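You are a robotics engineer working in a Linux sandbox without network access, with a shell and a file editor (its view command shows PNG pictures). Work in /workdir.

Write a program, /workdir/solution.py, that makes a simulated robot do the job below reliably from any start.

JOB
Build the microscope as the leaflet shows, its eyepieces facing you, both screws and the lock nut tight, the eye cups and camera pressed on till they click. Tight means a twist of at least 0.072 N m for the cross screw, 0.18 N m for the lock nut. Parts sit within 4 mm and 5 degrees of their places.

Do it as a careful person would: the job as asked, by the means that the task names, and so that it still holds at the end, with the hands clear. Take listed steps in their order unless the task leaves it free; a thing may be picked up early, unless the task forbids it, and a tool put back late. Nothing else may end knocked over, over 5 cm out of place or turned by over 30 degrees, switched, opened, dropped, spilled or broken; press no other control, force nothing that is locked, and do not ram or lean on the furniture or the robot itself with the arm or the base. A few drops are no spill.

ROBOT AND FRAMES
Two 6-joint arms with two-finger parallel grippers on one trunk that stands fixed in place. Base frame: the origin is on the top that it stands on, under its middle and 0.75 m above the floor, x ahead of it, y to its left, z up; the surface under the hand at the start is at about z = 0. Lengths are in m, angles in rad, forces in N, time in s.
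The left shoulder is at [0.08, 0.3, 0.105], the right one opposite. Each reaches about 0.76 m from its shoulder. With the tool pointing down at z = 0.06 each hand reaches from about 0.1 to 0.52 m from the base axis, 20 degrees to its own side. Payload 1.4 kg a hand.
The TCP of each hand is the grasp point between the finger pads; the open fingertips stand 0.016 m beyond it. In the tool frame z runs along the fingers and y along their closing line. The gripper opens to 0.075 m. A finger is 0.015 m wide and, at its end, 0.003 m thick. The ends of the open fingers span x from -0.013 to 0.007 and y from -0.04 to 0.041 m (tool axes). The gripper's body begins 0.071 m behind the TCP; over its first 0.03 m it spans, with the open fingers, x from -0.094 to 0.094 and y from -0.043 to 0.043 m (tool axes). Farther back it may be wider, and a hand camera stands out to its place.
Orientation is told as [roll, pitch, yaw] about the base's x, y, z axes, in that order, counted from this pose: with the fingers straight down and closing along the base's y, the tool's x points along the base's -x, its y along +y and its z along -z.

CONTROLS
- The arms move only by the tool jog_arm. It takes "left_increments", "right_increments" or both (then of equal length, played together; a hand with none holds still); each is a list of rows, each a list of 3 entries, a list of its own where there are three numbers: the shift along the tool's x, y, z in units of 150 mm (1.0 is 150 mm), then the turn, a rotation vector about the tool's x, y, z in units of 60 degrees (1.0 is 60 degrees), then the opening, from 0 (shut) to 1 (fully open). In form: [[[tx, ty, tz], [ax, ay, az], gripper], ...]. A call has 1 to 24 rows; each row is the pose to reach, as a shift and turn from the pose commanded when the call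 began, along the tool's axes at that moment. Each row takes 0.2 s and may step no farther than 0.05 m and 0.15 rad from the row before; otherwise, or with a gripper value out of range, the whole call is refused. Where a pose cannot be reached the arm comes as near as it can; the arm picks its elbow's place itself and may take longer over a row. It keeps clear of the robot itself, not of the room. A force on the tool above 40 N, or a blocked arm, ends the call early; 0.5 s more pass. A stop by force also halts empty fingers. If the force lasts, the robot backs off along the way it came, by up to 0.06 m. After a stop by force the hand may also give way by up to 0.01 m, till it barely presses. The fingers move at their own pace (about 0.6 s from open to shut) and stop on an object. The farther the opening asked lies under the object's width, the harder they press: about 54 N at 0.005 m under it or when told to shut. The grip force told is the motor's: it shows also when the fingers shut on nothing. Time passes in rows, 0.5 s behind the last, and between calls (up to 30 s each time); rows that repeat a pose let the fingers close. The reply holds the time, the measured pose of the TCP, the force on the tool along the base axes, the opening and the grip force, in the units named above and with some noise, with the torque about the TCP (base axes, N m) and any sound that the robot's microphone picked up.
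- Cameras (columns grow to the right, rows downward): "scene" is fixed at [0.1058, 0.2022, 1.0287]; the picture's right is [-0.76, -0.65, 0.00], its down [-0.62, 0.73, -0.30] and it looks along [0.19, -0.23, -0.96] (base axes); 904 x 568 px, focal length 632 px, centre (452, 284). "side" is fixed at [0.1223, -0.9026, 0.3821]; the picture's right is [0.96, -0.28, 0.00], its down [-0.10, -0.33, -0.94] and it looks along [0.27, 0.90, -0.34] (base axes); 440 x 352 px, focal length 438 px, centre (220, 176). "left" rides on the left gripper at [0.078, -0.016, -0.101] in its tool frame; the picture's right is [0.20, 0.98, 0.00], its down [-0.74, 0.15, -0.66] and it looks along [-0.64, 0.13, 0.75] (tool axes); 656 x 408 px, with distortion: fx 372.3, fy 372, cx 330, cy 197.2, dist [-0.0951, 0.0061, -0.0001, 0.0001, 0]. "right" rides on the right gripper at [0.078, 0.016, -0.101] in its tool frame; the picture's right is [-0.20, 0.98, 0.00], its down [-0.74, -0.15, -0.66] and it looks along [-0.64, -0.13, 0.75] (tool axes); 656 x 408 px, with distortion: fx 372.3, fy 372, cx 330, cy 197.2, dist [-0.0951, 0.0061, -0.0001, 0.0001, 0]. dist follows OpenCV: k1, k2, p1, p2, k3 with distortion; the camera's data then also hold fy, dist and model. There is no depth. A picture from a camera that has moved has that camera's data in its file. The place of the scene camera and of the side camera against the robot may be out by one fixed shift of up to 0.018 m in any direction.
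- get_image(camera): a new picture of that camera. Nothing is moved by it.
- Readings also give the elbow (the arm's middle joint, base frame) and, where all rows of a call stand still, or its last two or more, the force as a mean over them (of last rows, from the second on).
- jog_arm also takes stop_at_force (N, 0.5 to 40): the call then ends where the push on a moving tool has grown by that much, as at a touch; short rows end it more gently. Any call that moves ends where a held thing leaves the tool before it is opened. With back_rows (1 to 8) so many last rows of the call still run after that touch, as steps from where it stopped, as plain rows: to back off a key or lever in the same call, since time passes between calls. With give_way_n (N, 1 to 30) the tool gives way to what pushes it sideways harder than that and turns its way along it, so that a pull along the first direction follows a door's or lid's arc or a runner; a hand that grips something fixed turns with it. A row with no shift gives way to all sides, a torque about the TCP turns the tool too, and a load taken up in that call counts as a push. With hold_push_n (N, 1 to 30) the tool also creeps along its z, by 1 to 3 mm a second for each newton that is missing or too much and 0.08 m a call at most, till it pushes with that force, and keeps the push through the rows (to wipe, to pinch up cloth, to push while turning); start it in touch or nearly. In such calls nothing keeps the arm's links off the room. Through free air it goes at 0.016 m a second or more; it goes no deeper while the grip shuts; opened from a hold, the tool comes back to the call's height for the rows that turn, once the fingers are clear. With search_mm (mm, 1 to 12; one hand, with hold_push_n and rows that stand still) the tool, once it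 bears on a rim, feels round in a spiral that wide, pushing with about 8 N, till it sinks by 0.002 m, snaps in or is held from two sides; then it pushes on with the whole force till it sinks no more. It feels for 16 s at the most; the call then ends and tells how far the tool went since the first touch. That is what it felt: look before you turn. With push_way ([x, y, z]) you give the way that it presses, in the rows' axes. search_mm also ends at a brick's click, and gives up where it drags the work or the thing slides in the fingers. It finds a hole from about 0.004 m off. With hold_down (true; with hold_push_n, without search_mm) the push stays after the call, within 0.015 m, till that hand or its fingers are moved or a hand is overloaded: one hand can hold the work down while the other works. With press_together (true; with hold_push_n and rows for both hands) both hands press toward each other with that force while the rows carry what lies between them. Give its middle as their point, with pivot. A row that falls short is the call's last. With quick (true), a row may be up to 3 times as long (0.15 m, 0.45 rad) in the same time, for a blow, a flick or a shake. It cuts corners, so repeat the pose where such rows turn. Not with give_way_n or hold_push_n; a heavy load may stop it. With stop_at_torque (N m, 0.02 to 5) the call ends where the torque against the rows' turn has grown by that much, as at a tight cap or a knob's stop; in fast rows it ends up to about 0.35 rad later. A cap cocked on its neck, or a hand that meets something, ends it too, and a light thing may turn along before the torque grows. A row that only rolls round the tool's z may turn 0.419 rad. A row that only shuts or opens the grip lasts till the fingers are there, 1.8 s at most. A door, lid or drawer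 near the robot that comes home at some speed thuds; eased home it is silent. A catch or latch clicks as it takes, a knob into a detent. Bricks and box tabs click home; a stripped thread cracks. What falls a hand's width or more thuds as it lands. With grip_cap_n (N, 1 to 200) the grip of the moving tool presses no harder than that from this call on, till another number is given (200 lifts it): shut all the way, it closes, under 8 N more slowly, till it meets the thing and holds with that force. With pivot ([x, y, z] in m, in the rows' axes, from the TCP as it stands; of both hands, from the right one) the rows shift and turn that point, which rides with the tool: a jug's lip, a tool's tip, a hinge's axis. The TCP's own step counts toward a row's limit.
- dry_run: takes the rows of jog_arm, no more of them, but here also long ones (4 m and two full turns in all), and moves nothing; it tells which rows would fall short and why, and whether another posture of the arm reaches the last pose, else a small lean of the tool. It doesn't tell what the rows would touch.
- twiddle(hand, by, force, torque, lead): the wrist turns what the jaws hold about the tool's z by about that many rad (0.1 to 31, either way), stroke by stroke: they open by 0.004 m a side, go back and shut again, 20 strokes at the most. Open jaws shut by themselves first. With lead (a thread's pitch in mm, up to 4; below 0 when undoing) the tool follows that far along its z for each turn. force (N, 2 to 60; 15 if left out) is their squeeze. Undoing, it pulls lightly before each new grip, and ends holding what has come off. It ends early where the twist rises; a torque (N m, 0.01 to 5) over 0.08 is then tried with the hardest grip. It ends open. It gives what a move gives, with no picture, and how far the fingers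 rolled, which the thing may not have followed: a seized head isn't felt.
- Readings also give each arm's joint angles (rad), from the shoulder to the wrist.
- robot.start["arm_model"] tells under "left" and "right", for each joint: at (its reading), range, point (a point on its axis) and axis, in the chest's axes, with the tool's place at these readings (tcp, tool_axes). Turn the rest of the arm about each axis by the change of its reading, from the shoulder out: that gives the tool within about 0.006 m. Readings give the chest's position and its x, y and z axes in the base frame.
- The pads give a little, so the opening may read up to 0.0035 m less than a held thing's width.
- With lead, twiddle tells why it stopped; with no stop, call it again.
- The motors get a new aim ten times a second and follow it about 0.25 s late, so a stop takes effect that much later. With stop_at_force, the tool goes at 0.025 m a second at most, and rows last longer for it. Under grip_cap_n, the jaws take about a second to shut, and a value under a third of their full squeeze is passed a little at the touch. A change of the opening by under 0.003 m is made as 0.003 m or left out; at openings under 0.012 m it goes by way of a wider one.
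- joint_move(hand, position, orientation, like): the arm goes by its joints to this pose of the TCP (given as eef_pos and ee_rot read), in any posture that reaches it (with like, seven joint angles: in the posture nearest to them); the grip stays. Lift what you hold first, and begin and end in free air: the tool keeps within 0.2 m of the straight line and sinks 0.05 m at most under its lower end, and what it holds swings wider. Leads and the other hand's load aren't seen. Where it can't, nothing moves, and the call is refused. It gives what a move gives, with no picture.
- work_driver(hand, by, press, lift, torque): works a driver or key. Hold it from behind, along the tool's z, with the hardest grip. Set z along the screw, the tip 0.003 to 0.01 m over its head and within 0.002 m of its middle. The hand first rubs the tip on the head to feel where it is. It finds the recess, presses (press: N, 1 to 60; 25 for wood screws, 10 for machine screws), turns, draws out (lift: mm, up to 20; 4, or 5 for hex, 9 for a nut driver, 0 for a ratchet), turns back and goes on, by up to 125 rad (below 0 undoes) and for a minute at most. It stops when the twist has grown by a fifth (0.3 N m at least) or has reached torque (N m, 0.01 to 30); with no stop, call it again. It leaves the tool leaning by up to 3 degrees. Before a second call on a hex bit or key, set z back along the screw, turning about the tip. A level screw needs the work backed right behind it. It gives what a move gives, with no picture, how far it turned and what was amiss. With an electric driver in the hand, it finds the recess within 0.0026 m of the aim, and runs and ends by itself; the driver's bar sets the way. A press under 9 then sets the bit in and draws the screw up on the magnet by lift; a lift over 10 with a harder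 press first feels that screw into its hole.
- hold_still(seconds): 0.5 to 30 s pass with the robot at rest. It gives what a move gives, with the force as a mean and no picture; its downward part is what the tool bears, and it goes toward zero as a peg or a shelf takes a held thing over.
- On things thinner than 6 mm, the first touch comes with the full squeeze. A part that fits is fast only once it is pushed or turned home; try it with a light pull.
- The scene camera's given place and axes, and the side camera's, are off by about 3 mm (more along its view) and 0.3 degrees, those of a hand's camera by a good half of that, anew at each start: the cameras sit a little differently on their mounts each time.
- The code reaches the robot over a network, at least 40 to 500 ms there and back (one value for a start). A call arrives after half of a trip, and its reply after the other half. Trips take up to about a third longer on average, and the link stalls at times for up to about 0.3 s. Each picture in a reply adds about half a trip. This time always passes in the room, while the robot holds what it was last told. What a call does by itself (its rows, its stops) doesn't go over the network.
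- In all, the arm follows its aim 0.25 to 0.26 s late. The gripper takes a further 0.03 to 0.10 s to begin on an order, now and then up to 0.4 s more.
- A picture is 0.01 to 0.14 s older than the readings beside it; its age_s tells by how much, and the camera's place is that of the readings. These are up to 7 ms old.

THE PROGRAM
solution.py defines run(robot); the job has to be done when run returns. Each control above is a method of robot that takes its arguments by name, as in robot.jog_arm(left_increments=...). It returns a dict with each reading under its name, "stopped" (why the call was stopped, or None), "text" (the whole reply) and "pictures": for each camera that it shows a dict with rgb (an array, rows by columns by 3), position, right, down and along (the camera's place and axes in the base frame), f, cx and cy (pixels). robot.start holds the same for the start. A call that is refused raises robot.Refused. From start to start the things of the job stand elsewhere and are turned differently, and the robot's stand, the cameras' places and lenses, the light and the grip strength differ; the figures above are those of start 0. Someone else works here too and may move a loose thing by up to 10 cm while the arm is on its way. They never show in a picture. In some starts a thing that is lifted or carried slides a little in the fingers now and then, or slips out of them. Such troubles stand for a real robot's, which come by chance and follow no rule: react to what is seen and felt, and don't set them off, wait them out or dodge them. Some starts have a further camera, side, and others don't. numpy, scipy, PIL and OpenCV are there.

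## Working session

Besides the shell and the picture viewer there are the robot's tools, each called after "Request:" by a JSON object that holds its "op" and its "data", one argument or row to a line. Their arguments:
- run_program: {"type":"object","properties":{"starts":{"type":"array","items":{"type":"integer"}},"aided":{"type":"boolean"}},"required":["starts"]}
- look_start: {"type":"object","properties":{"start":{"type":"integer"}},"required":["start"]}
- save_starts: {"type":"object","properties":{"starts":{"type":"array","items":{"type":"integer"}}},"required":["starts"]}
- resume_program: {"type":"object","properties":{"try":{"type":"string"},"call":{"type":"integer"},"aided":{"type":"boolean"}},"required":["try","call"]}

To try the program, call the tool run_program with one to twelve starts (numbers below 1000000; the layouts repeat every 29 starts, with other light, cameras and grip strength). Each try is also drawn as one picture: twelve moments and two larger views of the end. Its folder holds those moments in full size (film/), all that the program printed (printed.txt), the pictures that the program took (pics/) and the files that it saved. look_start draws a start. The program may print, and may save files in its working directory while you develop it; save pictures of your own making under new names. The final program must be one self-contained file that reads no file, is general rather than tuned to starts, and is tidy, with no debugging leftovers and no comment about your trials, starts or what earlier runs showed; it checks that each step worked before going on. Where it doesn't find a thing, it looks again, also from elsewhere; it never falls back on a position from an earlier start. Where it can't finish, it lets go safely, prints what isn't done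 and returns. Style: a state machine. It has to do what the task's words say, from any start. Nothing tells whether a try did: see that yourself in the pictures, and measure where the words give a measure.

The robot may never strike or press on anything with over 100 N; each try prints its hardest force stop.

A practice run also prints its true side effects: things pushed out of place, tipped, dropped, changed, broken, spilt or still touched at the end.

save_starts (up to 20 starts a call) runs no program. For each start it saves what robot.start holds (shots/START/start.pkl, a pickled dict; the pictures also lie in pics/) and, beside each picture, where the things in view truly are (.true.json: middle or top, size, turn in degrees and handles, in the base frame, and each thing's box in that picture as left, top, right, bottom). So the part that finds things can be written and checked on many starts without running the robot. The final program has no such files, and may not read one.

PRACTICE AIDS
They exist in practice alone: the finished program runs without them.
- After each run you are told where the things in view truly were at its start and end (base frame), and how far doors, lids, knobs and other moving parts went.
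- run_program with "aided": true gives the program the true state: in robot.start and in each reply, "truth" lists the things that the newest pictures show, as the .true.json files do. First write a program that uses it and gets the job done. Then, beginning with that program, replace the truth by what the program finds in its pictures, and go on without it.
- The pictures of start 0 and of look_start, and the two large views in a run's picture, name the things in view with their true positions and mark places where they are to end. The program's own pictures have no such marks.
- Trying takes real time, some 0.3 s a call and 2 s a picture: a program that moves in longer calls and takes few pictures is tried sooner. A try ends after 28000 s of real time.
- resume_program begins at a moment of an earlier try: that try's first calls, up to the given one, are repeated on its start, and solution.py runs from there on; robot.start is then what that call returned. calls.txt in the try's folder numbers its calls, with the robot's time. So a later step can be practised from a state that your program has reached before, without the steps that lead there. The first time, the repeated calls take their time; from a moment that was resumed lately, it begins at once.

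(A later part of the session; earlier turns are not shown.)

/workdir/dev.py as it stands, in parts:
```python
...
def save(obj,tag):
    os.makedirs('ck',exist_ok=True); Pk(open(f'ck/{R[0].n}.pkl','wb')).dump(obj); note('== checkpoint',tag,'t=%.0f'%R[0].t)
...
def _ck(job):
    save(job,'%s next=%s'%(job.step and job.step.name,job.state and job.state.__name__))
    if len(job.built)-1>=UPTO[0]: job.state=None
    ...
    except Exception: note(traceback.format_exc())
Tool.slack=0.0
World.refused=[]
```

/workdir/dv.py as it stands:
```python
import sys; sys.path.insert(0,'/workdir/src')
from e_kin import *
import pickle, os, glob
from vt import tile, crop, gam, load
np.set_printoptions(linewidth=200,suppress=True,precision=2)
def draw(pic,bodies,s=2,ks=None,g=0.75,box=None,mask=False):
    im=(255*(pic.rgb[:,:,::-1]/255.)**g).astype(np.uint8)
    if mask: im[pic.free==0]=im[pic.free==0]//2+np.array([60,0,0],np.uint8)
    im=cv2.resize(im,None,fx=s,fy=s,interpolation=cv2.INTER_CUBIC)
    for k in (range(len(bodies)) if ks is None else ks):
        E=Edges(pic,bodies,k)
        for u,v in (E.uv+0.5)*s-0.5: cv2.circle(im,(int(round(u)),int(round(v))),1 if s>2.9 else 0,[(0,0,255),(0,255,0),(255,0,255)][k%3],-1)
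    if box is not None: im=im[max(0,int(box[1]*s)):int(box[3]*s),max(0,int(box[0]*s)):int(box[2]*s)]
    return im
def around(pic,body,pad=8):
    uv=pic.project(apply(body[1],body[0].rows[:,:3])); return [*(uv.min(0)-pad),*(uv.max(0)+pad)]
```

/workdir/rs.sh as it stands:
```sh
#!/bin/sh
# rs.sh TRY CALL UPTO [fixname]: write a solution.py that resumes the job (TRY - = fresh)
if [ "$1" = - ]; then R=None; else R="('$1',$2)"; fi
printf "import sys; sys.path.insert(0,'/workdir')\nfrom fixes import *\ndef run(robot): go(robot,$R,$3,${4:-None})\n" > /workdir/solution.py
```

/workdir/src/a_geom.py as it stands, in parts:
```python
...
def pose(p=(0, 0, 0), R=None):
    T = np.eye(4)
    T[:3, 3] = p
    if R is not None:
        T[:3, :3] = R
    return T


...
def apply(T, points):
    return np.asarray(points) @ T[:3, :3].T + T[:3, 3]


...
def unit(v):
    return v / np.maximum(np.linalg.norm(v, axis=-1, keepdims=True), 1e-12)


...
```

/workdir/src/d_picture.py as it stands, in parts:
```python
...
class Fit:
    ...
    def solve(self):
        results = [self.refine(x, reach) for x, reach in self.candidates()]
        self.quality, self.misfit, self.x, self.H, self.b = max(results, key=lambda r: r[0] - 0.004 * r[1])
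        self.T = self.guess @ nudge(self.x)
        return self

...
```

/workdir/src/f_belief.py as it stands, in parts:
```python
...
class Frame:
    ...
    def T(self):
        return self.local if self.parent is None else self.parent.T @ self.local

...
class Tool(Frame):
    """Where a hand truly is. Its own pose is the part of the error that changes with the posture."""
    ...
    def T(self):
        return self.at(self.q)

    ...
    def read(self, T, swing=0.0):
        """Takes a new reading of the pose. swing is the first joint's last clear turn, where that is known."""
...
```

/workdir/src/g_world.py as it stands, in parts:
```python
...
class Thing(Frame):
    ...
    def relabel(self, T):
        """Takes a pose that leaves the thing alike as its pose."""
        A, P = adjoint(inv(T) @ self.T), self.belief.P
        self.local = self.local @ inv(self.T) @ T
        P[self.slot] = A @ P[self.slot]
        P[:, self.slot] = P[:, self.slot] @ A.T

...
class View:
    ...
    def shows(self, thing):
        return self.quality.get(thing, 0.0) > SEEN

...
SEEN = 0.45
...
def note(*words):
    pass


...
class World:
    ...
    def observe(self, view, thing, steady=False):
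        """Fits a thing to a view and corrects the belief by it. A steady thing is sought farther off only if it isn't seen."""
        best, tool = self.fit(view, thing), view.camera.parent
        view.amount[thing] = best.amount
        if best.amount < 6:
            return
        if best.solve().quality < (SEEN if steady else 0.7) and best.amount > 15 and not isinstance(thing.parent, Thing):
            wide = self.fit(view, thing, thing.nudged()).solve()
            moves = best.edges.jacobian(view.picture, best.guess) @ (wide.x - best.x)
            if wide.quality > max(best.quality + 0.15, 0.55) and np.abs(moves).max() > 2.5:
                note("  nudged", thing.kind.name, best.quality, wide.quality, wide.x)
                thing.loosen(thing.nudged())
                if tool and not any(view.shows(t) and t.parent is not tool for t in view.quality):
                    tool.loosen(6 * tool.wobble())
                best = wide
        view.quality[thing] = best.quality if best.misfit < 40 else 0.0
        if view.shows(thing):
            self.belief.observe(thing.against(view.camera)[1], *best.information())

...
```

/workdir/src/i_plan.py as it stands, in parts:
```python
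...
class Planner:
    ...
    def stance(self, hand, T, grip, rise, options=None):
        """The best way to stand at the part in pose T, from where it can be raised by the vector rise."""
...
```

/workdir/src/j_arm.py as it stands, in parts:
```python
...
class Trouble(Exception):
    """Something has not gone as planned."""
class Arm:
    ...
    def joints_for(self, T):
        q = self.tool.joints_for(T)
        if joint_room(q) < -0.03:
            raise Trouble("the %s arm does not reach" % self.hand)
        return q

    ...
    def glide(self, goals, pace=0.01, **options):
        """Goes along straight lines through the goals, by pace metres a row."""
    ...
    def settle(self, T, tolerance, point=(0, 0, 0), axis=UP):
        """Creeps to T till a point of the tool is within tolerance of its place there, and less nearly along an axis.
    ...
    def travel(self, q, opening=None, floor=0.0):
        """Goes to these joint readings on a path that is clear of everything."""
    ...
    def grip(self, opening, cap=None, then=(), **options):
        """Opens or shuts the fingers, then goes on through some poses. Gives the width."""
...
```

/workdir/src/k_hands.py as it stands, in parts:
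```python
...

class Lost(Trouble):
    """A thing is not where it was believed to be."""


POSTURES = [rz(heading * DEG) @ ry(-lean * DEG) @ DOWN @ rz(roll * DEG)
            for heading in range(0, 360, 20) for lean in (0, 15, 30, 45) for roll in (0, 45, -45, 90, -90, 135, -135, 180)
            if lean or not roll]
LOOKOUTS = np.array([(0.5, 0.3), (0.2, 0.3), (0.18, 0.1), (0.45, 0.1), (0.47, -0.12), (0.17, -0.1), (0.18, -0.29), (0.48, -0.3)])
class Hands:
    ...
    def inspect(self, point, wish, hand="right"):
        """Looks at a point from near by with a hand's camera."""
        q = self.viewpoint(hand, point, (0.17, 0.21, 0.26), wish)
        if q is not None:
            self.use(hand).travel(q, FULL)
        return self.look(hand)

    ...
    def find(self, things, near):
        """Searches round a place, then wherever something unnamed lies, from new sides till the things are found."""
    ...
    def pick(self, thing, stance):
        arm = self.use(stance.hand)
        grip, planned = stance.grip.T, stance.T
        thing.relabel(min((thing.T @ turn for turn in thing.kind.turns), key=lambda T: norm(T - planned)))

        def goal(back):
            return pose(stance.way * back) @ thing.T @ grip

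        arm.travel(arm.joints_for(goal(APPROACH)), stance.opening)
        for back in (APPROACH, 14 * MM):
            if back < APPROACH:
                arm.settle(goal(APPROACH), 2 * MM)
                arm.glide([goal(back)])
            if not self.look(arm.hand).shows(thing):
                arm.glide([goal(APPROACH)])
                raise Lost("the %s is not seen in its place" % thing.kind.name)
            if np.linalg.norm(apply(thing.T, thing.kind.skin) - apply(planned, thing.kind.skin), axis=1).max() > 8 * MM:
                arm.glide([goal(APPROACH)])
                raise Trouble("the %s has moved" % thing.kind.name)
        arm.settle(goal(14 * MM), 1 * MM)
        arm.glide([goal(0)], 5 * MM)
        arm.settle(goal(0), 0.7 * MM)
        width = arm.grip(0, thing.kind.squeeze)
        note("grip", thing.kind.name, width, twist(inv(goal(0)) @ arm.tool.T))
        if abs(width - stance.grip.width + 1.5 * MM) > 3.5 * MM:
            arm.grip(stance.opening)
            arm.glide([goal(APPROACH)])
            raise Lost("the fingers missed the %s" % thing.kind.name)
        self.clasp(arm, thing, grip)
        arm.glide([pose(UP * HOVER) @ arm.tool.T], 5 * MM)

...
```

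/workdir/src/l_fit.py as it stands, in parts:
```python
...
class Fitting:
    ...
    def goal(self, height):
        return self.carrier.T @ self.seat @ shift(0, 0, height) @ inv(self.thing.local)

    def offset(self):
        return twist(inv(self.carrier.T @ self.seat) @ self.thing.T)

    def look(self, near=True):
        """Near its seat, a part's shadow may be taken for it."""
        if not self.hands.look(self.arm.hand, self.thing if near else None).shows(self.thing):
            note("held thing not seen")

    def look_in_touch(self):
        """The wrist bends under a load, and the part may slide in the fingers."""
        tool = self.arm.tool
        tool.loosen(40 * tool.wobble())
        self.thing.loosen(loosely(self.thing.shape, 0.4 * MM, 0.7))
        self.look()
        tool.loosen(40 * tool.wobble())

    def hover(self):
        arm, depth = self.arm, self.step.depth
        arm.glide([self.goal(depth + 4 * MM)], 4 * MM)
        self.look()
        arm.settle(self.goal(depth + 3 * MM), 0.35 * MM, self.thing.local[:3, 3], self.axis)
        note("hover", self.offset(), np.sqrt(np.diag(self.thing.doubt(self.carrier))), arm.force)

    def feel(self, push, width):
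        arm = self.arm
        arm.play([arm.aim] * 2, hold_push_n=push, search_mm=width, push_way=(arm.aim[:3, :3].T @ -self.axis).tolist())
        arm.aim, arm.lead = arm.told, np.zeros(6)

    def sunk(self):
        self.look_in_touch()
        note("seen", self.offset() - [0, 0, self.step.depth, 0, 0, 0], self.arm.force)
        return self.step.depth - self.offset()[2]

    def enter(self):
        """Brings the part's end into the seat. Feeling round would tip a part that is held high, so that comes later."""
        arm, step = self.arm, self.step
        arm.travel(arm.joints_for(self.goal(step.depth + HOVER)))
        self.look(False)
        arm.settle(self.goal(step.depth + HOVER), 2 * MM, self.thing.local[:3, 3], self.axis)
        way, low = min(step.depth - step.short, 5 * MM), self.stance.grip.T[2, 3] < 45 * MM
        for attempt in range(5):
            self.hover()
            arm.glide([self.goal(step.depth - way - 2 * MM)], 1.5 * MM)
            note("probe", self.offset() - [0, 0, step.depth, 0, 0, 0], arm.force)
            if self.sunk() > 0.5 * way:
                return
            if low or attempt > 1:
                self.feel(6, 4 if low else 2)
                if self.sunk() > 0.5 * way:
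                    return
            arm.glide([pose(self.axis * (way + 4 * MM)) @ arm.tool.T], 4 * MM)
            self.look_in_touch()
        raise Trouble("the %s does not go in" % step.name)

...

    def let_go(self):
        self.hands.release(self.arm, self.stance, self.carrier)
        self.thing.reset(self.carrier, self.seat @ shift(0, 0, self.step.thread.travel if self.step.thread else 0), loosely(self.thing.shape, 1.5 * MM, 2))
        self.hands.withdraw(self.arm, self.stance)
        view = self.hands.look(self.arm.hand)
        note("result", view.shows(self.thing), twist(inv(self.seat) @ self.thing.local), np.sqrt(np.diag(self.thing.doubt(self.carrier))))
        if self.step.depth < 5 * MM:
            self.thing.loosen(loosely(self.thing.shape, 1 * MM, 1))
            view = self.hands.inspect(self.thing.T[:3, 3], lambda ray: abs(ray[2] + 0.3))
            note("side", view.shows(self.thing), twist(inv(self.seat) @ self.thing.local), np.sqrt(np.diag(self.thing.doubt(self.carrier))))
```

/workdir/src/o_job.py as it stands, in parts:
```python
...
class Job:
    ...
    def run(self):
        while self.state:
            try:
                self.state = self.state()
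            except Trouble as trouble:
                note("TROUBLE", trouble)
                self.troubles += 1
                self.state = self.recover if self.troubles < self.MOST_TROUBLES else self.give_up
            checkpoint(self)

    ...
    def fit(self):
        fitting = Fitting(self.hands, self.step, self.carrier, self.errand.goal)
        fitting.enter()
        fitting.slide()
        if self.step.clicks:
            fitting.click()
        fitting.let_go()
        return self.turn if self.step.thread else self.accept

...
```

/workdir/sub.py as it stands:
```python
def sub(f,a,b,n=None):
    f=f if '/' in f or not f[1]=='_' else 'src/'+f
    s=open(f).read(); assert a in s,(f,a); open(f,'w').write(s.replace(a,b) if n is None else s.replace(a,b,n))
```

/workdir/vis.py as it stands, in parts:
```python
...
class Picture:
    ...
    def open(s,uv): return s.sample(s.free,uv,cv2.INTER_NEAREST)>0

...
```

View /workdir/v/a.png

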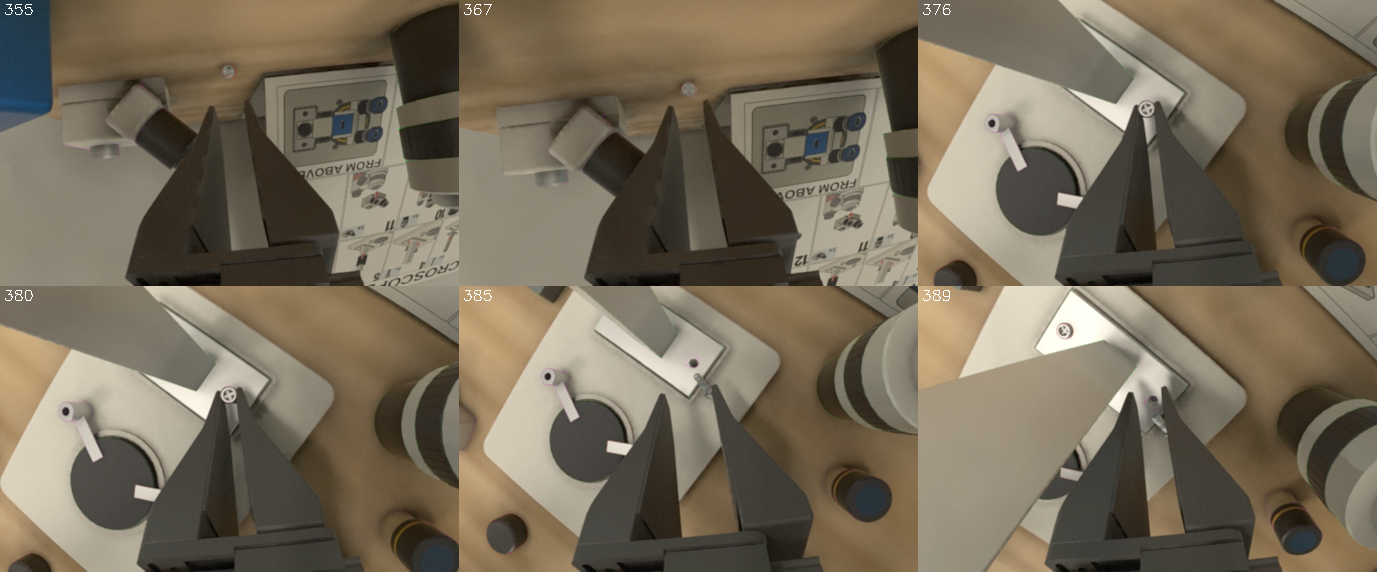

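```bash
cd /workdir; python3 ov.py 41 367 374 376 380 -s 4 -k screw -c 0,0,85,85; cat t6.py; cat src/d_picture.py | sed -n 1,209p
```

```text
367 barre:120/0.75 head:92/0.65 screw:26/0.61
374 base:204/0.89 barre:218/0.89 colum:132/0.94 eyepi:96/0.58 clip:91/0.68 disc:74/0.78 nut:47/0.73 arm:28/0.33 clip:15/0.97
376 base:182/0.87 barre:206/0.83 colum:126/0.93 clip:99/0.70 eyepi:84/0.52 disc:81/0.77 nut:39/0.78 clip:20/0.97
380 base:133/0.85 barre:188/0.82 colum:121/0.93 clip:96/0.66 disc:86/0.77 eyepi:72/0.53 nut:30/0.88 clip:20/0.99
# offline feasibility of the fittings in every layout
from dv import *
from i_plan import *
import json,time
KN={'microscope base':BASE,'stage disc':DISC,'stage clip':CLIP,'upright column':COLUMN,'long spacer':LONG,'ring lamp':LAMP,'short spacer':SHORT,'focus arm':FOCUS,'zoom barrel':BARREL,'binocular head':HEAD,'eyepiece':EYEPIECE,'camera tube':TUBE,'cross screw':SCREW,'lock nut':NUT,'eye cup':CUP,'camera':CAMERA}
def truth_pose(t,kind):
    sh=kind.shape; R=rz(t['yaw']*DEG)
    if kind is SCREW: return shift(*t['centre'][:2],0)@R@rz(math.pi)@mm(-9,0,0)@SCREW.rests[0]
    return shift(*t['centre'][:2],0)@R@shift(-sh.centre[0],-sh.centre[1],0)
def things_of(x): return x if isinstance(x,list) else x['things']
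LEAF=Shape([Solid(WHITE,(0,320),box=(30,440),frame=mm(15,0,0)@ry(30*DEG))],30)
def world(s):
    st=pickle.load(open(f'shots/{s}/start.pkl','rb')); w=World(st)
    for t in things_of(json.load(open(f'shots/{s}/pics/000_scene.true.json'))):
        k=KN.get(t['name'])
        if k: next(x for x in w.things if x.kind is k and not x.known).put(truth_pose(t,k),1e-3,1)
    b=w.base.T; w.things[-1].put(shift(max(.525,b[0,3]+.125),b[1,3]-.02,0),5e-3,1)
    return w
def desc(s): 
    T=s.T@s.grip.T; return f"{s.hand[0]} c{s.cost:.1f} l{s.grip.lean} w{s.grip.width*1e3:.0f} h{math.degrees(math.atan2(T[1,2],T[0,2])):.0f}{'^' if T[2,0]>0.05 else ''} z{s.grip.T[2,3]*1e3:.0f}"+(f" b{s.blind*1e3:.1f}" if hasattr(s,'blind') else '')
if __name__=='__main__':
  for s in map(int,sys.argv[1:]):
    w=world(s); b=w.base.T
    if abs(yaw_of(b)/DEG+90)>30: w.base.put(shift(*b[:3,3])@rz(-90*DEG),1e-3,1)
    print('start',s,w.base.T[:2,3],yaw_of(w.base.T)/DEG)
    for t in w.things[1:]: t.known=False
    built={'base':w.base}
    for step,t in zip(STEPS,w.things[1:]):
        t0=time.time(); P=Planner(w,t); seat=built[step.carrier].T@step.seat
        F=P.fittings('right',seat,step,P.grips); FL=P.fittings('left',seat,step,P.grips)
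        print(f'  {step.name:15s} {len(P.grips):3d} {len(F):3d} {time.time()-t0:.1f}s',' | '.join(desc(f) for f in F[:3]),' L:',*[desc(f) for f in FL[:1]])
        t.put(seat,1e-3,1); t.attach(built[step.carrier]); built[step.name]=t
from c_parts import *
# ---------------------------------------------------------------------------------------------
# Pictures, and how a shape's edges are matched to them.


def camera_pose(data):
    u, _, v = np.linalg.svd(np.array([data["right"], data["down"], data["along"]], float).T)
    return pose(data["position"], u @ v)


class Picture:
    def __init__(self, data):
        self.rgb = np.asarray(data["rgb"])
        self.f = np.array([data["f"], data.get("fy", data["f"])], float)
        self.c = np.array([data["cx"], data["cy"]], float) - 0.5
        self.k = np.zeros(2) if data.get("dist") is None else np.array(data["dist"][:2], float)
        self.image = cv2.GaussianBlur(self.rgb.astype(np.float32), (0, 0), 0.7)
        self.free = np.zeros(self.rgb.shape[:2], np.uint8)
        self.free[2:-2, 2:-2] = 1
        self.slopes = {}

    def project(self, P):
        x = P[..., :2] / np.maximum(P[..., 2:], 1e-3)
        r = np.minimum((x * x).sum(-1, keepdims=True), 2.5)
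        return x * (1 + self.k[0] * r + self.k[1] * r * r) * self.f + self.c

    def rays(self, uv):
        x = bent = (np.asarray(uv, float) - self.c) / self.f
        for _ in range(5 if self.k.any() else 0):
            r = (x * x).sum(-1, keepdims=True)
            x = bent / (1 + self.k[0] * r + self.k[1] * r * r)
        return np.concatenate([x, np.ones_like(x[..., :1])], -1)

    def sample(self, image, uv, how=cv2.INTER_LINEAR):
        uv = np.asarray(uv, np.float32)
        if uv.ndim == 2:
            pieces = [self.sample(image, uv[None, k:k + 30000], how)[0] for k in range(0, len(uv), 30000)]
            return np.concatenate(pieces) if pieces else image[0, :0]
        return cv2.remap(image, uv[..., 0], uv[..., 1], how)

    def shows(self, uv):
        return self.sample(self.free, uv, cv2.INTER_NEAREST) > 0

    def cover(self, points, margin, mask):
        """Clears the hull of these points (camera frame) in a mask."""
        points = points[points[:, 2] > 0.01]
        if len(points) > 2:
            hull = cv2.convexHull(np.round(self.project(points)).clip(-9999, 9999).astype(np.int32))
            cv2.fillConvexPoly(mask, hull, 0)
            cv2.polylines(mask, [hull], True, 0, 2 * margin)

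    def cover_balls(self, balls):
        balls = balls[(balls[:, 2] > 0.03) & (np.hypot(balls[:, 0], balls[:, 1]) < 1.5 * balls[:, 2])]
        for uv, (_, _, z, radius) in zip(self.project(balls[:, :3]), balls):
            cv2.circle(self.free, (int(uv[0]), int(uv[1])), int((radius + 7 * MM) * self.f[0] / z + 1), 0, -1)

    def may_show(self, centre, radius):
        reach = (self.c + 40) / self.f * 1.12 * centre[2] + 1.5 * radius
        return centre[2] > 0 and bool((np.abs(centre[:2]) < reach).all())

    def gradients(self, scale):
        if scale not in self.slopes:
            image = cv2.GaussianBlur(self.image, (0, 0), 0.6 * scale)
            gain = self.free[..., None] * (1 + scale / 3) / 8 / (image.mean(-1, keepdims=True) + 40)
            self.slopes[scale] = [cv2.Sobel(image, -1, *d) * gain.astype(np.float32) for d in ((1, 0), (0, 1))]
        return self.slopes[scale]


class Edges:
    """The samples of one body's edges that a picture should show."""

    def __init__(self, picture, bodies, k):
        shape, T = bodies[k]
        P, tangent, owner, weight = shape.outline(inv(T)[:3, 3])
        seen = apply(T, P)
        uv = picture.project(seen)
        along = (picture.project(seen + 1e-4 * tangent @ T[:3, :3].T) - uv) / 1e-4
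        weight = weight * np.minimum(np.linalg.norm(along, axis=1) * shape.step / 3, 1.0)
        j = np.flatnonzero((weight > 0) & (seen[:, 2] > 0.02) & picture.shows(uv))
        normal = unit(along[j])[:, ::-1] * [1, -1]
        depth, what = cast(bodies, picture.rays(np.vstack([uv[j] - normal, uv[j] + normal])))
        depth, what, z = np.minimum(depth, 9).reshape(2, -1), what.reshape(2, -1, 4), seen[j, 2]
        slack = 3 * MM + 5 * z / picture.f[0]
        own = (what[..., 0] == k) & (what[..., 1] == owner[j]) & (np.abs(depth - z) < slack)
        alike = (what[0][:, [0, 2, 3]] == what[1][:, [0, 2, 3]]).all(1) & (np.abs(depth[0] - depth[1]) < slack)
        keep = own.any(0) & (depth.min(0) > z - slack) & ~alike
        self.index = j[keep]
        self.P, self.uv, self.normal = P[self.index], uv[self.index], normal[keep]
        colour = what[:, keep, 3]
        look = ALBEDO[colour] * np.where(what[:, keep, 2:3] > 0, WALL_SHADE, 1.0)
        self.signed = (np.linalg.norm(look[1] - look[0], axis=1) > 45) & (colour != STEEL).all(0)
        self.step = unit(look[1] - look[0])
        self.plain = np.where(colour[0] != colour[1], 1.0, np.where(self.signed, 0.5, 0.25))
        self.weight = weight[self.index] * np.where(self.signed | (colour[0] != colour[1]), 1.0, 0.4)

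    def follow(self, picture, T):
        self.uv = picture.project(apply(T, self.P))

    def strength(self, slope, rows=slice(None)):
        """How well colour slopes (samples, places, 3) across the samples suit the edges expected."""
        size = np.sqrt((slope * slope).sum(-1))
        agree = (slope * self.step[rows, None]).sum(-1) / (size + 1e-6)
        return size * np.where(self.signed[rows, None], np.clip(0.6 + 0.8 * agree, 0.15, 1.0), 1.0)

    def match(self, picture, reach):
        """Offsets in pixels, along the normals, to the likeliest edges, and the trust in each."""
        half = int(4 * reach + 4)
        u = np.arange(-half, half + 1) * 0.5
        line = self.uv[:, None] + u[None, :, None] * self.normal[:, None]
        aside = self.normal[:, None, ::-1] * [1, -1]
        profile = sum(picture.sample(picture.image, line + k * aside) for k in (-1, 0, 1)) / 3
        slope = self.strength(profile[:, 2:] - profile[:, :-2])
        peak = (slope[:, 1:-1] >= slope[:, :-2]) & (slope[:, 1:-1] > slope[:, 2:]) & picture.shows(line[:, 2:-2])
        contrast = slope[:, 1:-1] / (profile[:, 2:-2].mean(-1) + 40)
        k = np.argmax(peak * contrast / (contrast + 0.12) * np.exp(-0.5 * (u[2:-2] / reach) ** 2), 1)
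        i = np.arange(len(k))
        a, b, c = slope[i, k], slope[i, k + 1], slope[i, k + 2]
        offset = u[k + 2] + 0.5 * np.clip((a - c) / (2 * (a - 2 * b + c) - 1e-9), -1, 1)
        return offset, peak[i, k] * contrast[i, k] ** 2 / (contrast[i, k] ** 2 + 0.06 ** 2)

    def scores(self, picture, shifts, scale, most=160):
        """How well the samples lie on edges under each of these shifts in the picture."""
        total = np.cumsum(self.weight)
        rows = np.unique(np.searchsorted(total, (np.arange(most) + 0.5) / most * total[-1]))
        at, n = self.uv[rows, None] + shifts, self.normal[rows, None]
        gx, gy = (picture.sample(g, at) for g in picture.gradients(scale))
        across = self.strength(gx * n[..., :1] + gy * n[..., 1:], rows)
        across = np.maximum(across - np.linalg.norm(gx * n[..., 1:] - gy * n[..., :1], axis=-1), 0)
        return (across / (across + 0.08)).mean(0)

    def jacobian(self, picture, T):
        """How the samples move along their normals as the body shifts and turns in its own axes."""
        seen = apply(T, self.P)
        g = np.stack([((picture.project(seen + d) - self.uv) * self.normal).sum(1) for d in np.eye(3) * 1e-5], 1)
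        g = g @ T[:3, :3] / 1e-5
        return np.hstack([g, np.cross(self.P, g)])


class Fit:
    """A body's pose in a camera, fitted to a picture's edges under a prior covariance."""

    def __init__(self, picture, bodies, prior):
        self.picture, self.bodies, self.prior = picture, bodies, prior
        self.shape, self.guess = bodies[0]
        self.quality, self.misfit, self.x = 0.0, 0.0, np.zeros(6)
        self.edges = Edges(picture, bodies, 0)
        self.amount = self.edges.weight.sum()

    def solve(self):
        results = [self.refine(x, reach) for x, reach in self.candidates()]
        self.quality, self.misfit, self.x, self.H, self.b = max(results, key=lambda r: r[0] - 0.004 * r[1])
        self.T = self.guess @ nudge(self.x)
        return self

    def candidates(self):
        """Searches the prior for starting points: by shifts in the picture and by its widest other mode."""
        edges, picture, prior = self.edges, self.picture, self.prior
        J = edges.jacobian(picture, self.guess)
        bend = (J.T * edges.weight) @ J / self.amount
        if np.trace(bend @ prior) < 1.0:
            return [(self.x, 2.0)]
        middle = edges.P.mean(0)
        moved = np.array([apply(self.guess @ nudge(d), middle) for d in np.eye(7, 6) * 1e-5])
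        A = (picture.project(moved[:6]) - picture.project(moved[6])).T / 1e-5
        S = A @ prior @ A.T + 0.25 * np.eye(2)
        K = prior @ A.T @ np.linalg.inv(S)
        root = np.linalg.cholesky(prior - K @ A @ prior + 1e-12 * np.eye(6))
        size, modes = np.linalg.eigh(root.T @ bend @ root)
        width = np.minimum(3.5 * np.sqrt(np.diag(S)), 70)
        scale = 1 if width.max() < 14 else 2 if width.max() < 36 else 3
        shifts = np.stack(np.meshgrid(*(np.arange(-(w // scale), w // scale + 1) * scale for w in width)), -1)
        shifts = shifts.reshape(-1, 2)
        cost = (shifts @ np.linalg.inv(S) * shifts).sum(1)
        shifts, cost = shifts[cost < 14], cost[cost < 14]
        count = min(int(3 * math.sqrt(size[-1]) / (1.2 * scale)), 5)
        found = []
        for amount in np.arange(-count, count + 1) * 3 / (count + 0.5):
            x = root @ modes[:, -1] * amount
            edges.follow(picture, self.guess @ nudge(x))
            score = edges.scores(picture, shifts, scale) - 0.003 * (cost + amount ** 2)
            found.append((score.max(), x + K @ shifts[score.argmax()]))
        found.sort(key=lambda f: -f[0])
        return [(x, 1.5 + scale + min(math.sqrt(size[-2]), 3)) for _, x in found[:2]]

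    def refine(self, x, reach):
        picture, firmness = self.picture, np.linalg.inv(self.prior + 1e-12 * np.eye(6))
        for i, r in enumerate(np.geomspace(reach, 1.1, 3 if reach <= 2 else 5)):
            T = self.guess @ nudge(x)
            edges = self.edges if reach <= 2 else Edges(picture, [(self.shape, T)] + self.bodies[1:], 0) if i % 3 == 0 else edges
            if edges.weight.sum() < 0.3 * self.amount:
                return 0.0, 0.0, x, np.zeros((6, 6)), np.zeros(6)
            edges.follow(picture, T)
            offset, trust = edges.match(picture, r)
            J, step = edges.jacobian(picture, T), np.zeros(6)
            for _ in range(3):
                weight = trust * edges.weight * 2.5 / r ** 2 / (1 + (2 * (offset - J @ step) / r) ** 2) ** 2
                H, b = (J.T * weight) @ J, (J.T * weight) @ (offset + J @ x)
                step = np.linalg.solve(H + firmness, b) - x
            x = x + step
        hits, counts = trust * (np.abs(offset - J @ step) < 1.1), edges.weight * edges.plain
        return hits @ counts / counts.sum(), x @ firmness @ x, x, H, b

    def information(self):
        """The fit as a measurement, no finer than the models and the lens are."""
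        centre = self.shape.centre
        error = 0.1 * MM + 0.12 * norm(apply(self.T, centre)) / self.picture.f[0]
        A = adjoint(pose(centre))
        damping = np.linalg.inv(np.eye(6) + self.H @ A @ spread(error, error / self.shape.radius / DEG) @ A.T)
        return damping @ self.H, damping @ self.b
```

View /workdir/v/a.png

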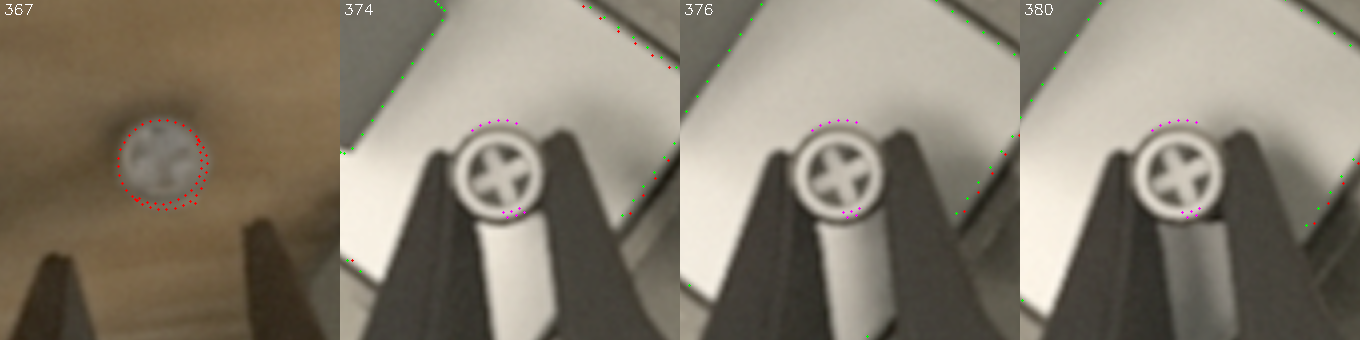

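```bash
cd /workdir; cat src/h_find.py
```

```text
from g_world import *
# ---------------------------------------------------------------------------------------------
# Finding things in a picture: patches that aren't table are compared with each kind's looks.

# For each colour, the least and most brightness and paleness of a top, then of a wall.
# Both are reckoned against the table: paleness 0 is its hue, 1 is grey, and more is bluish.
LOOKS = {WHITE: (-0.4, 9, 0.5, 1.6, -1.0, 9, -0.2, 1.6), BLACK: (-9, -0.25, 0.0, 1.75, -9, -0.45, -0.5, 1.75),
         GREY: (-0.8, 0.25, 0.4, 1.7, -9, 0.0, -0.3, 1.7), STEEL: (-0.8, 9, 0.35, 1.7, -1.1, 9, -0.4, 1.7),
         BLUE: (-9, 9, 1.75, 99, -9, 9, 1.3, 99), LENS: (-9, 9, 1.0, 99, -9, 9, 0.5, 99),
         RED: (-9, 9, -99, 99, -9, 9, -99, 99), YELLOW: (-0.6, 9, -99, 0.5, -9, 9, -99, 0.5),
         PAPER: (-1.5, 9, 0.3, 9, -1.5, 9, 0.3, 9), PINE: (-0.5, 9, -0.9, 0.35, -1.2, 9, -0.9, 0.35)}
AROUND = 2 * WOOD


class Search:
    """What a view shows besides the known things."""

    def __init__(self, world, view):
        self.world, self.view, self.picture = world, view, view.picture
        self.back = inv(view.camera.T)
        self.bodies = [(shape, self.back @ T) for shape, T in ROBOT]
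        self.explain()
        self.maps, self.strangers = self.classify(), []

    def explain(self, but=None):
        """Masks out the robot and the known things."""
        self.open = self.picture.free.copy()
        self.others = [(t.shape, self.back @ t.T) for t in self.view.amount if t.known and t is not but] + self.bodies
        for shape, T in self.others:
            for solid in shape.solids:
                self.picture.cover(apply(T, solid.corners), 6 if shape is LEAFLET.shape else 3, self.open)

    def on_table(self, uv, z=0.0):
        T = inv(self.back)
        rays = self.picture.rays(uv) @ T[:3, :3].T
        return T[:3, 3] + rays * ((z - T[2, 3]) / np.minimum(rays[:, 2:], -1e-3))

    def classify(self):
        """For each colour and side, a map of how much each pixel speaks for it; None with no table in view."""
        g = np.log(self.picture.image + 10)
        light, red, yellow = g.mean(-1), g[..., 0] - g[..., 1], g[..., 1] - g[..., 2]
        uv = np.argwhere(self.open[::4, ::4])[:, ::-1] * 4
        x, y, _ = self.on_table(uv).T
        u, v = uv[(x > -0.03) & (x < 0.6) & (y > -0.7) & (y < 0.6)].T
        warm = (red[v, u] > 0.08) & (red[v, u] < 0.42) & (yellow[v, u] > 0.22) & (yellow[v, u] < 0.55)
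        if warm.sum() < 300:
            return None
        u, v = u[warm], v[warm]
        red, yellow = red - np.median(red[v, u]), yellow - np.median(yellow[v, u])
        pale = -(0.18 * red + 0.25 * yellow) / 0.095
        hue = (np.abs(pale) < 0.35) & (red < 0.15)
        share = (hue & (light > np.median(light[v, u]) - 0.7)).astype(np.float32)
        light = light - (cv2.blur(light * share, (101, 101)) + 0.02 * np.median(light[v, u])) / (cv2.blur(share, (101, 101)) + 0.02)
        self.wood = hue & (light > -0.6)
        uv = np.argwhere(cv2.erode((self.wood & self.open)[::2, ::2], np.ones((3, 3), np.uint8)))[:, ::-1] * 2
        x, y, _ = self.on_table(uv).T
        uv = np.vstack([uv[(x > -0.08) & (x < 0.72) & (np.abs(y) < 0.86)], np.c_[u, v][:3]])
        self.top = cv2.fillConvexPoly(np.zeros_like(self.open), cv2.convexHull(uv.astype(np.int32)), 1)
        maps = np.zeros((2 * len(ALBEDO), *light.shape), np.float32)
        maps[AROUND] = np.where(self.wood, 1, -1)
        for colour, limits in LOOKS.items():
            for side, (dark, bright, least, most) in enumerate((limits[:4], limits[4:])):
                fits = (light > dark) & (light < bright) & (pale > least) & (pale < most) & ((red > 0.2) == (colour == RED))
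                maps[2 * colour + side] = np.where(fits, np.where(self.wood, 0.3, 1), -1)
        return maps

    def pattern(self, shape, T, count):
        """Points over a body as the camera sees it and on the table round it, with the map for each."""
        uv = self.picture.project(apply(self.back @ T, shape.rows[:, :3]))
        low, high = np.clip([uv.min(0), uv.max(0)], -60, np.array(self.open.shape[::-1]) + 60)
        step = max(math.sqrt(np.prod(high - low) / count), 1.0)
        rim = math.ceil(2.0 / step) + 1
        us, vs = (np.arange(a - (rim + 1) * step, b + (rim + 2) * step, step) for a, b in zip(low, high))
        uv = grid(us, vs, 0)[:, :2]
        rays = self.picture.rays(uv)
        depth, what = cast([(shape, self.back @ T)], rays)
        inside = (what[:, 0] == 0).reshape(len(vs), len(us)).astype(np.uint8)
        near, far = (cv2.dilate(inside, np.ones((2 * k + 1,) * 2, np.uint8)).ravel() > 0 for k in (rim - 1, rim))
        around, inside = self.on_table(uv[far & ~near]), inside.ravel() > 0
        around = around[around[:, 0] < 0.67]
        points = np.vstack([apply(inv(self.back), rays[inside] * depth[inside, None]), around])
        return points, np.r_[2 * what[inside, 3] + (what[inside, 2] > 0), np.full(len(around), AROUND)].astype(int)

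    def likeness(self, shape, T, shifts=np.zeros((1, 3)), count=900):
        """How well the colours in and round a body agree with the picture, under each shift."""
        points, labels = self.pattern(shape, T, count)
        uv = self.picture.project(apply(self.back, points + shifts[:, None]))
        u, v = np.moveaxis(np.clip(np.round(uv).astype(int), 0, np.array(self.open.shape[::-1]) - 1), -1, 0)
        votes, least = self.maps[labels, v, u] * self.open[v, u], 0.3 if shape is LEAFLET.shape else 0.75
        inner, outer = (votes[:, part].sum(1) / np.maximum(self.open[v, u][:, part].sum(1), least * part.sum() + 1)
                        for part in (labels != AROUND, labels == AROUND))
        return 0.6 * inner + 0.4 * outer

    def guess(self, kind, middle, reach, rests, yaws):
        """The pose near a point at which the colours agree best, and how well."""
        steps = np.linspace(-reach, reach, 11)
        shifts, best = grid(steps, steps, 0.0), (-1.0, None)
        for rest in rests:
            lying = rest[2, 2] < 0.9
            for yaw in yaws or np.arange(0, 360 // (1 if lying else kind.folds or 360), 15):
                T = rz(yaw * DEG) @ rest
                T = shift(*(middle - apply(T, kind.shape.centre))[:2], 0) @ T
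                scores = self.likeness(kind.shape, T, shifts, 150)
                best = max(best, (scores.max(), pose(shifts[scores.argmax()]) @ T), key=lambda b: b[0])
        return best

    def patches(self):
        """The middle, width and mean votes of each patch that is neither table nor known, the largest first."""
        strange = cv2.morphologyEx((self.open & ~self.wood).astype(np.uint8), cv2.MORPH_CLOSE, np.ones((3, 3), np.uint8))
        found = []
        for neck in (1, 5, 11):
            mask = cv2.morphologyEx(strange & self.top, cv2.MORPH_OPEN, cv2.getStructuringElement(cv2.MORPH_ELLIPSE, (neck, neck)))
            count, labels, stats, middles = cv2.connectedComponentsWithStats(mask)
            for k in sorted(range(1, count), key=lambda k: -stats[k, 4]):
                x, y, w, h, area = stats[k]
                place = self.on_table(middles[k][None])[0]
                scale = apply(self.back, place)[2] / self.picture.f[0]
                own = labels[y:y + h, x:x + w] == k
                if (area > 5 * neck ** 2 and 0 < scale < 3 * MM and self.world.may_hold(place)
                        and self.open[y:y + h, x:x + w][own].mean() > 0.7):
                    found.append((middles[k], math.sqrt(area), scale, (self.maps[:, y:y + h, x:x + w][:, own] > 0).mean(1)))
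        return found

    def confirm(self, kind, T, metres, degrees):
        """Fits a guess to the edges. Gives its worth and pose."""
        if not (kind.folds or T[2, 2] < 0.9):
            degrees = 0.1
        A = adjoint(inv(T) @ self.view.camera.T)
        prior = on_table(T, metres, degrees) + A @ self.view.camera.doubt() @ A.T
        fit = Fit(self.picture, [(kind.shape, self.back @ T)] + self.others, prior)
        if fit.amount < 5 or fit.solve().quality < SEEN:
            return 0.0, T
        T = inv(self.back) @ fit.T
        return fit.quality + self.likeness(kind.shape, T)[0], T

    def best_turn(self, kind, T, worth):
        """The best of a pose and of those turned from it that may be taken for it."""
        middle = apply(T, kind.shape.centre)
        turns = [(180,), (-20, 20, 70, 90, 110)][kind.folds == 2] if kind.folds or T[2, 2] < 0.9 else ()
        return max([(worth, T)] + [self.confirm(kind, about(middle, rz(a * DEG)) @ T, 2 * MM, 6) for a in turns], key=lambda f: f[0])

    def adopt(self, thing, T):
        """Takes a thing to be at rest at about T, and lets this view place it."""
        rest = min(thing.kind.rests, key=lambda rest: norm(rest[2] - T[2]))
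        level = turn_onto(T[:3, :3] @ rest[2, :3], UP) @ pose(R=T[:3, :3])
        middle = apply(T, thing.shape.centre)
        eye = self.view.camera.T[:3, 3]
        height = apply(rest, thing.shape.centre)[2]
        middle = eye + (middle - eye) * (height - eye[2]) / (middle[2] - eye[2])
        thing.put(pose(middle) @ level @ pose(-thing.shape.centre), 0.03, 20)
        camera = self.view.camera
        error = twist(inv(inv(camera.T) @ thing.T) @ self.back @ T)
        thing.measure(camera, error, loosely(thing.shape, 0.004 * norm(middle - eye), 2))
        self.world.observe(self.view, thing)
        thing.grain = self.grain(thing)
        self.explain()

    def grain(self, thing):
        return norm(apply(self.back @ thing.T, thing.shape.centre)) / self.picture.f[0]

    def review(self, thing):
        """Checks a loose thing that isn't seen where it should be, or is seen finer than before."""
        self.explain(thing)
        uv = self.picture.project(apply(self.back @ thing.T, thing.kind.skin))
        if (self.picture.sample(self.open, uv, cv2.INTER_NEAREST) > 0).mean() > 0.7:
            worth = self.view.quality[thing] + self.likeness(thing.shape, thing.T)[0]
            best, T = self.best_turn(thing.kind, thing.T, worth + 0.05)
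            note("   review", thing.kind.name, worth, best)
            if best < 1.1:
                thing.known = False
            elif best > worth + 0.05:
                self.adopt(thing, T)
            thing.grain = min(thing.grain, self.grain(thing))
        self.explain()

    def run(self, fallen=False):
        """Looks for the things that aren't known. With fallen, also for such as lie on their sides."""
        if self.maps is None:
            return
        for thing in list(self.view.quality):
            if thing.loose and (self.view.lacks(thing) and self.grain(thing) < 2 * thing.grain or self.grain(thing) < 0.7 * thing.grain):
                self.review(thing)
        for thing in self.world.things[-2:]:
            if not thing.known:
                guesses = [self.guess(LEAFLET, (0.6, y, 0), 0.06, LEAFLET.rests, (-8, 0, 8)) for y in np.arange(-0.6, 0.7, 0.12)]
                score, T = max(guesses, key=lambda g: g[0])
                worth, T = self.confirm(LEAFLET, T, 8 * MM, 3) if score > 0.5 else (0, T)
                note("   leaflet", score, worth, T[:2, 3], yaw_of(T) / DEG)
                if worth < 1.2:
                    break
                self.adopt(thing, T)
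        tried, patches = [], self.patches()
        while patches:
            middle, width, scale, votes = patches.pop(0)
            if all(norm(np.r_[middle, 2 * width] - other) > 0.25 * width for other in tried):
                tried.append(np.r_[middle, 2 * width])
                if self.identify(middle, width * scale, scale, votes, fallen):
                    patches = self.patches()
        self.strangers = [self.on_table(middle[None])[0] for middle, width, scale, _ in self.patches() if 5 * MM < width * scale < 0.1]
        self.chart()

    def identify(self, middle, size, scale, votes, fallen):
        """Tells whether a patch is one of the things that aren't known."""
        wanted, guesses = {t.kind: t for t in self.world.things[:-2] if not t.known}, []
        for kind in wanted:
            if (kind.sizes[0] < size < kind.sizes[1] and kind.shape.radius > 10 * scale
                    and votes[kind.colours].max() > 0.25):
                rests = kind.rests if fallen else kind.rests[:1]
                place = self.on_table(middle[None], apply(rests[0], kind.shape.centre)[2] if kind is not COLUMN else 0.03)[0]
                reach = 0.4 * kind.shape.radius + 2 * MM
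                guesses.append((*self.guess(kind, place, reach, rests, None), kind, reach))
        if BLOCK in wanted and size < 8 * MM and scale < 1.5 * MM and votes[2 * BLACK] > 0.25:
            x, y, _ = self.on_table(middle[None], BLOCK.shape.high[2])[0]
            poses = [shift(x, y, 0) @ rz(a * DEG) @ mm(18, 0, 0) for a in range(0, 360, 6)]
            T = min(poses, key=lambda T: self.picture.sample(self.picture.image, self.picture.project(apply(self.back @ T, [(0.018, 0, 0.011)]))).sum())
            guesses.append((1.0, T, BLOCK, 4 * MM))
        found = [(*self.confirm(kind, T, reach / 8 + MM, 6), kind)
                 for score, T, kind, reach in sorted(guesses, key=lambda g: -g[0])[:3] if score > 0.35]
        worth, T, kind = max(found, key=lambda f: f[0], default=(0, None, None))
        if found:
            note("   patch", middle.round(), size * 1000, scale * 1000, *["%s %.2f" % (f[2].name, f[0]) for f in found])
        if worth > 1.0:
            worth, T = self.best_turn(kind, T, worth)
        if worth > 1.3:
            self.adopt(wanted[kind], T)
        return worth > 1.3

    def chart(self):
        table = self.world.table
        seen = apply(self.back, table.points)
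        uv = self.picture.project(seen)
        near = (seen[:, 2] > 0.05) & (np.hypot(seen[:, 0], seen[:, 1]) < 1.3 * seen[:, 2])
        wood, taken = (near & (self.picture.sample(self.open & mask, uv, cv2.INTER_NEAREST) > 0) for mask in (self.wood, ~self.wood))
        table.mark(wood, taken, self.world.known())
```

```bash
cd /workdir; python3 - <<'E'
from sub import sub
sub('g_world.py','''        if best.solve().quality < (SEEN if steady else 0.7) and best.amount > 15 and not isinstance(thing.parent, Thing):''',
'''        if best.solve().quality < (SEEN if steady else 0.7) and best.amount > 15 and not isinstance(thing.parent, Thing):''')
sub('g_world.py','''max(best.quality + 0.15, 0.55) and''','''max(best.quality + 0.15, 0.7 if steady else 0.55) and''')
sub('k_hands.py','''class Lost(Trouble):
    """A thing is not where it was believed to be."""
''','''class Lost(Trouble):
    """A thing is not where it was believed to be."""

    def __init__(self, thing):
        super().__init__("the %s is not in its place" % thing.kind.name)
        self.thing = thing
''')
sub('k_hands.py','''        grip, planned = stance.grip.T, stance.T
        thing.relabel(''','''        grip, planned = stance.grip.T, stance.T
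        middle = apply(planned, thing.shape.centre)
        grazing = unit((planned @ grip @ MOUNT[arm.hand])[:3, 3] - middle)[2] < 0.45
        if grazing and not self.inspect(middle, lambda ray: 2 * ray[2], arm.hand).shows(thing):
            raise Lost(thing)
        thing.relabel(''')
sub('k_hands.py','''            if not self.look(arm.hand).shows(thing):
                arm.glide([goal(APPROACH)])
                raise Lost("the %s is not seen in its place" % thing.kind.name)
''','''            if self.look(arm.hand, thing if grazing else None).quality.get(thing, grazing) < (0.2 if grazing else SEEN):
                arm.glide([goal(APPROACH)])
                raise Lost(thing)
''')
sub('k_hands.py','''            raise Lost("the fingers missed the %s" % thing.kind.name)''','''            raise Lost(thing)''')
s=open('src/l_fit.py').read()
i=s.index('    def enter(self):'); j=s.index('    def let_go(self):')
s=s[:i]+'''    def insert(self):
        arm, step = self.arm, self.step
        arm.travel(arm.joints_for(self.goal(step.depth + HOVER)))
        self.look(False)
        arm.settle(self.goal(step.depth + HOVER), 2 * MM, self.thing.local[:3, 3], self.axis)
        for attempt in range(6):
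            self.hover()
            if self.enter(attempt) and self.slide():
                return
            arm.glide([pose(self.axis * (step.depth + 4 * MM - self.offset()[2])) @ arm.tool.T], 4 * MM)
            self.look_in_touch()
        raise Trouble("the %s does not go in" % step.name)

    def enter(self, attempt):
        """Brings the part's end into the seat. Feeling round would tip a part that is held high, so that comes later."""
        arm, step = self.arm, self.step
        way, low = min(step.depth - step.short, 5 * MM), self.stance.grip.T[2, 3] < 45 * MM
        if not (low and attempt):
            arm.glide([self.goal(step.depth - way - 2 * MM)], 1.5 * MM)
            note("probe", self.offset() - [0, 0, step.depth, 0, 0, 0], arm.force)
            if self.sunk() > 0.5 * way:
                return True
        if low or attempt > 1:
            self.feel(6, 4 if low else 2)
        return self.sunk() > 0.5 * way

    def slide(self):
        """Takes the part the rest of the way, and tells whether it got there."""
        arm, step = self.arm, self.step
        while self.offset()[2] > step.short + 0.02:
            height = self.offset()[2]
            arm.glide([self.goal(max(height - 0.04, step.short + 0.01))], 6 * MM)
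            self.look_in_touch()
            note("slid", self.offset(), arm.force)
            if self.offset()[2] > height - 5 * MM:
                return False
        arm.glide([self.goal(step.short - 2 * MM)], 3 * MM)
        self.look_in_touch()
        note("home", self.offset(), arm.force)
        return self.offset()[2] < step.short + (5 * MM if step.clicks else 2.5 * MM)

'''+s[j:]
open('src/l_fit.py','w').write(s)
sub('o_job.py','''        fitting.enter()
        fitting.slide()
''','''        fitting.insert()
''')
sub('o_job.py','''                self.troubles += 1
''','''                self.trouble, self.troubles = trouble, self.troubles + 1
''')
sub('o_job.py','''            return None
        return self.plan

    def give_up''','''            return None
        if isinstance(self.trouble, Lost):
            thing = self.trouble.thing
            thing.known = False
            self.hands.find([thing], thing.T[:2, 3])
        return self.plan

    def give_up''')
sub('./dev.py','''    save(job,''','''    job.trouble=job.__dict__.get('trouble')
    save(job,''')
sub('./dev.py','''Tool.slack=0.0''','''Lost.__reduce__=lambda s:(Lost,(s.thing,))
Tool.slack=0.0''')
E
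./rs.sh 041_start1 352 10
```

```text
(no output)
```

Request:
{"op": "resume_program", "data": {
  "try": "041_start1",
  "call": 352
}}

```text
start 1: the program ran to its end; ended at 1701 s after 519 calls; force stops 0; side effects: none; picture: runs/042_start1/film.png
truly, at the start (base frame, m): microscope base middle [0.361, -0.376, 0.015], turned -92.0 degrees; stage disc middle [0.166, -0.244, 0.004], turned 85.0 degrees; stage clip middle [0.087, -0.442, 0.009], turned -126.0 degrees; stage clip middle [0.15, -0.45, 0.009], turned 165.0 degrees; upright column middle [0.607, -0.025, 0.089], turned -122.0 degrees; long spacer middle [0.137, -0.125, 0.035], turned 121.0 degrees; ring lamp middle [0.422, -0.201, 0.01], turned 177.0 degrees; short spacer middle [0.478, -0.041, 0.01], turned 79.0 degrees; focus arm middle [0.253, -0.194, 0.025], turned -179.0 degrees; zoom barrel middle [0.471, -0.511, 0.051], turned 90.0 degrees; binocular head middle [0.546, -0.698, 0.031], turned 175.0 degrees; eyepiece middle [0.214, -0.631, 0.022], turned -93.0 degrees; eyepiece middle [0.41, -0.546, 0.022], turned -99.0 degrees; camera tube middle [0.3, -0.55, 0.021], turned 162.0 degrees; cross screw middle [0.517, -0.628, 0.004], turned 10.0 degrees; cross screw middle [0.31, -0.627, 0.004], turned 24.0 degrees
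truly, at the end (base frame, m): microscope base middle [0.361, -0.376, 0.015], turned -92.0 degrees; stage disc middle [0.331, -0.375, 0.022], turned 80.0 degrees; stage clip middle [0.35, -0.342, 0.027], turned -119.0 degrees; stage clip middle [0.347, -0.409, 0.027], turned 116.0 degrees; upright column middle [0.421, -0.379, 0.107], turned 88.0 degrees; long spacer middle [0.421, -0.379, 0.061], turned 88.0 degrees; ring lamp middle [0.362, -0.377, 0.106], turned -92.0 degrees; short spacer middle [0.421, -0.379, 0.126], turned 88.0 degrees; focus arm middle [0.369, -0.377, 0.161], turned -92.0 degrees; zoom barrel middle [0.471, -0.511, 0.051], turned 90.0 degrees; binocular head middle [0.546, -0.698, 0.031], turned 175.0 degrees; eyepiece middle [0.214, -0.631, 0.022], turned -93.0 degrees; eyepiece middle [0.41, -0.546, 0.022], turned -99.0 degrees; camera tube middle [0.3, -0.55, 0.021], turned 162.0 degrees; cross screw middle [0.42, -0.41, 0.02], turned -164.0 degrees; lock nut middle [0.208, -0.348, 0.009], turned 18.0 degrees
```

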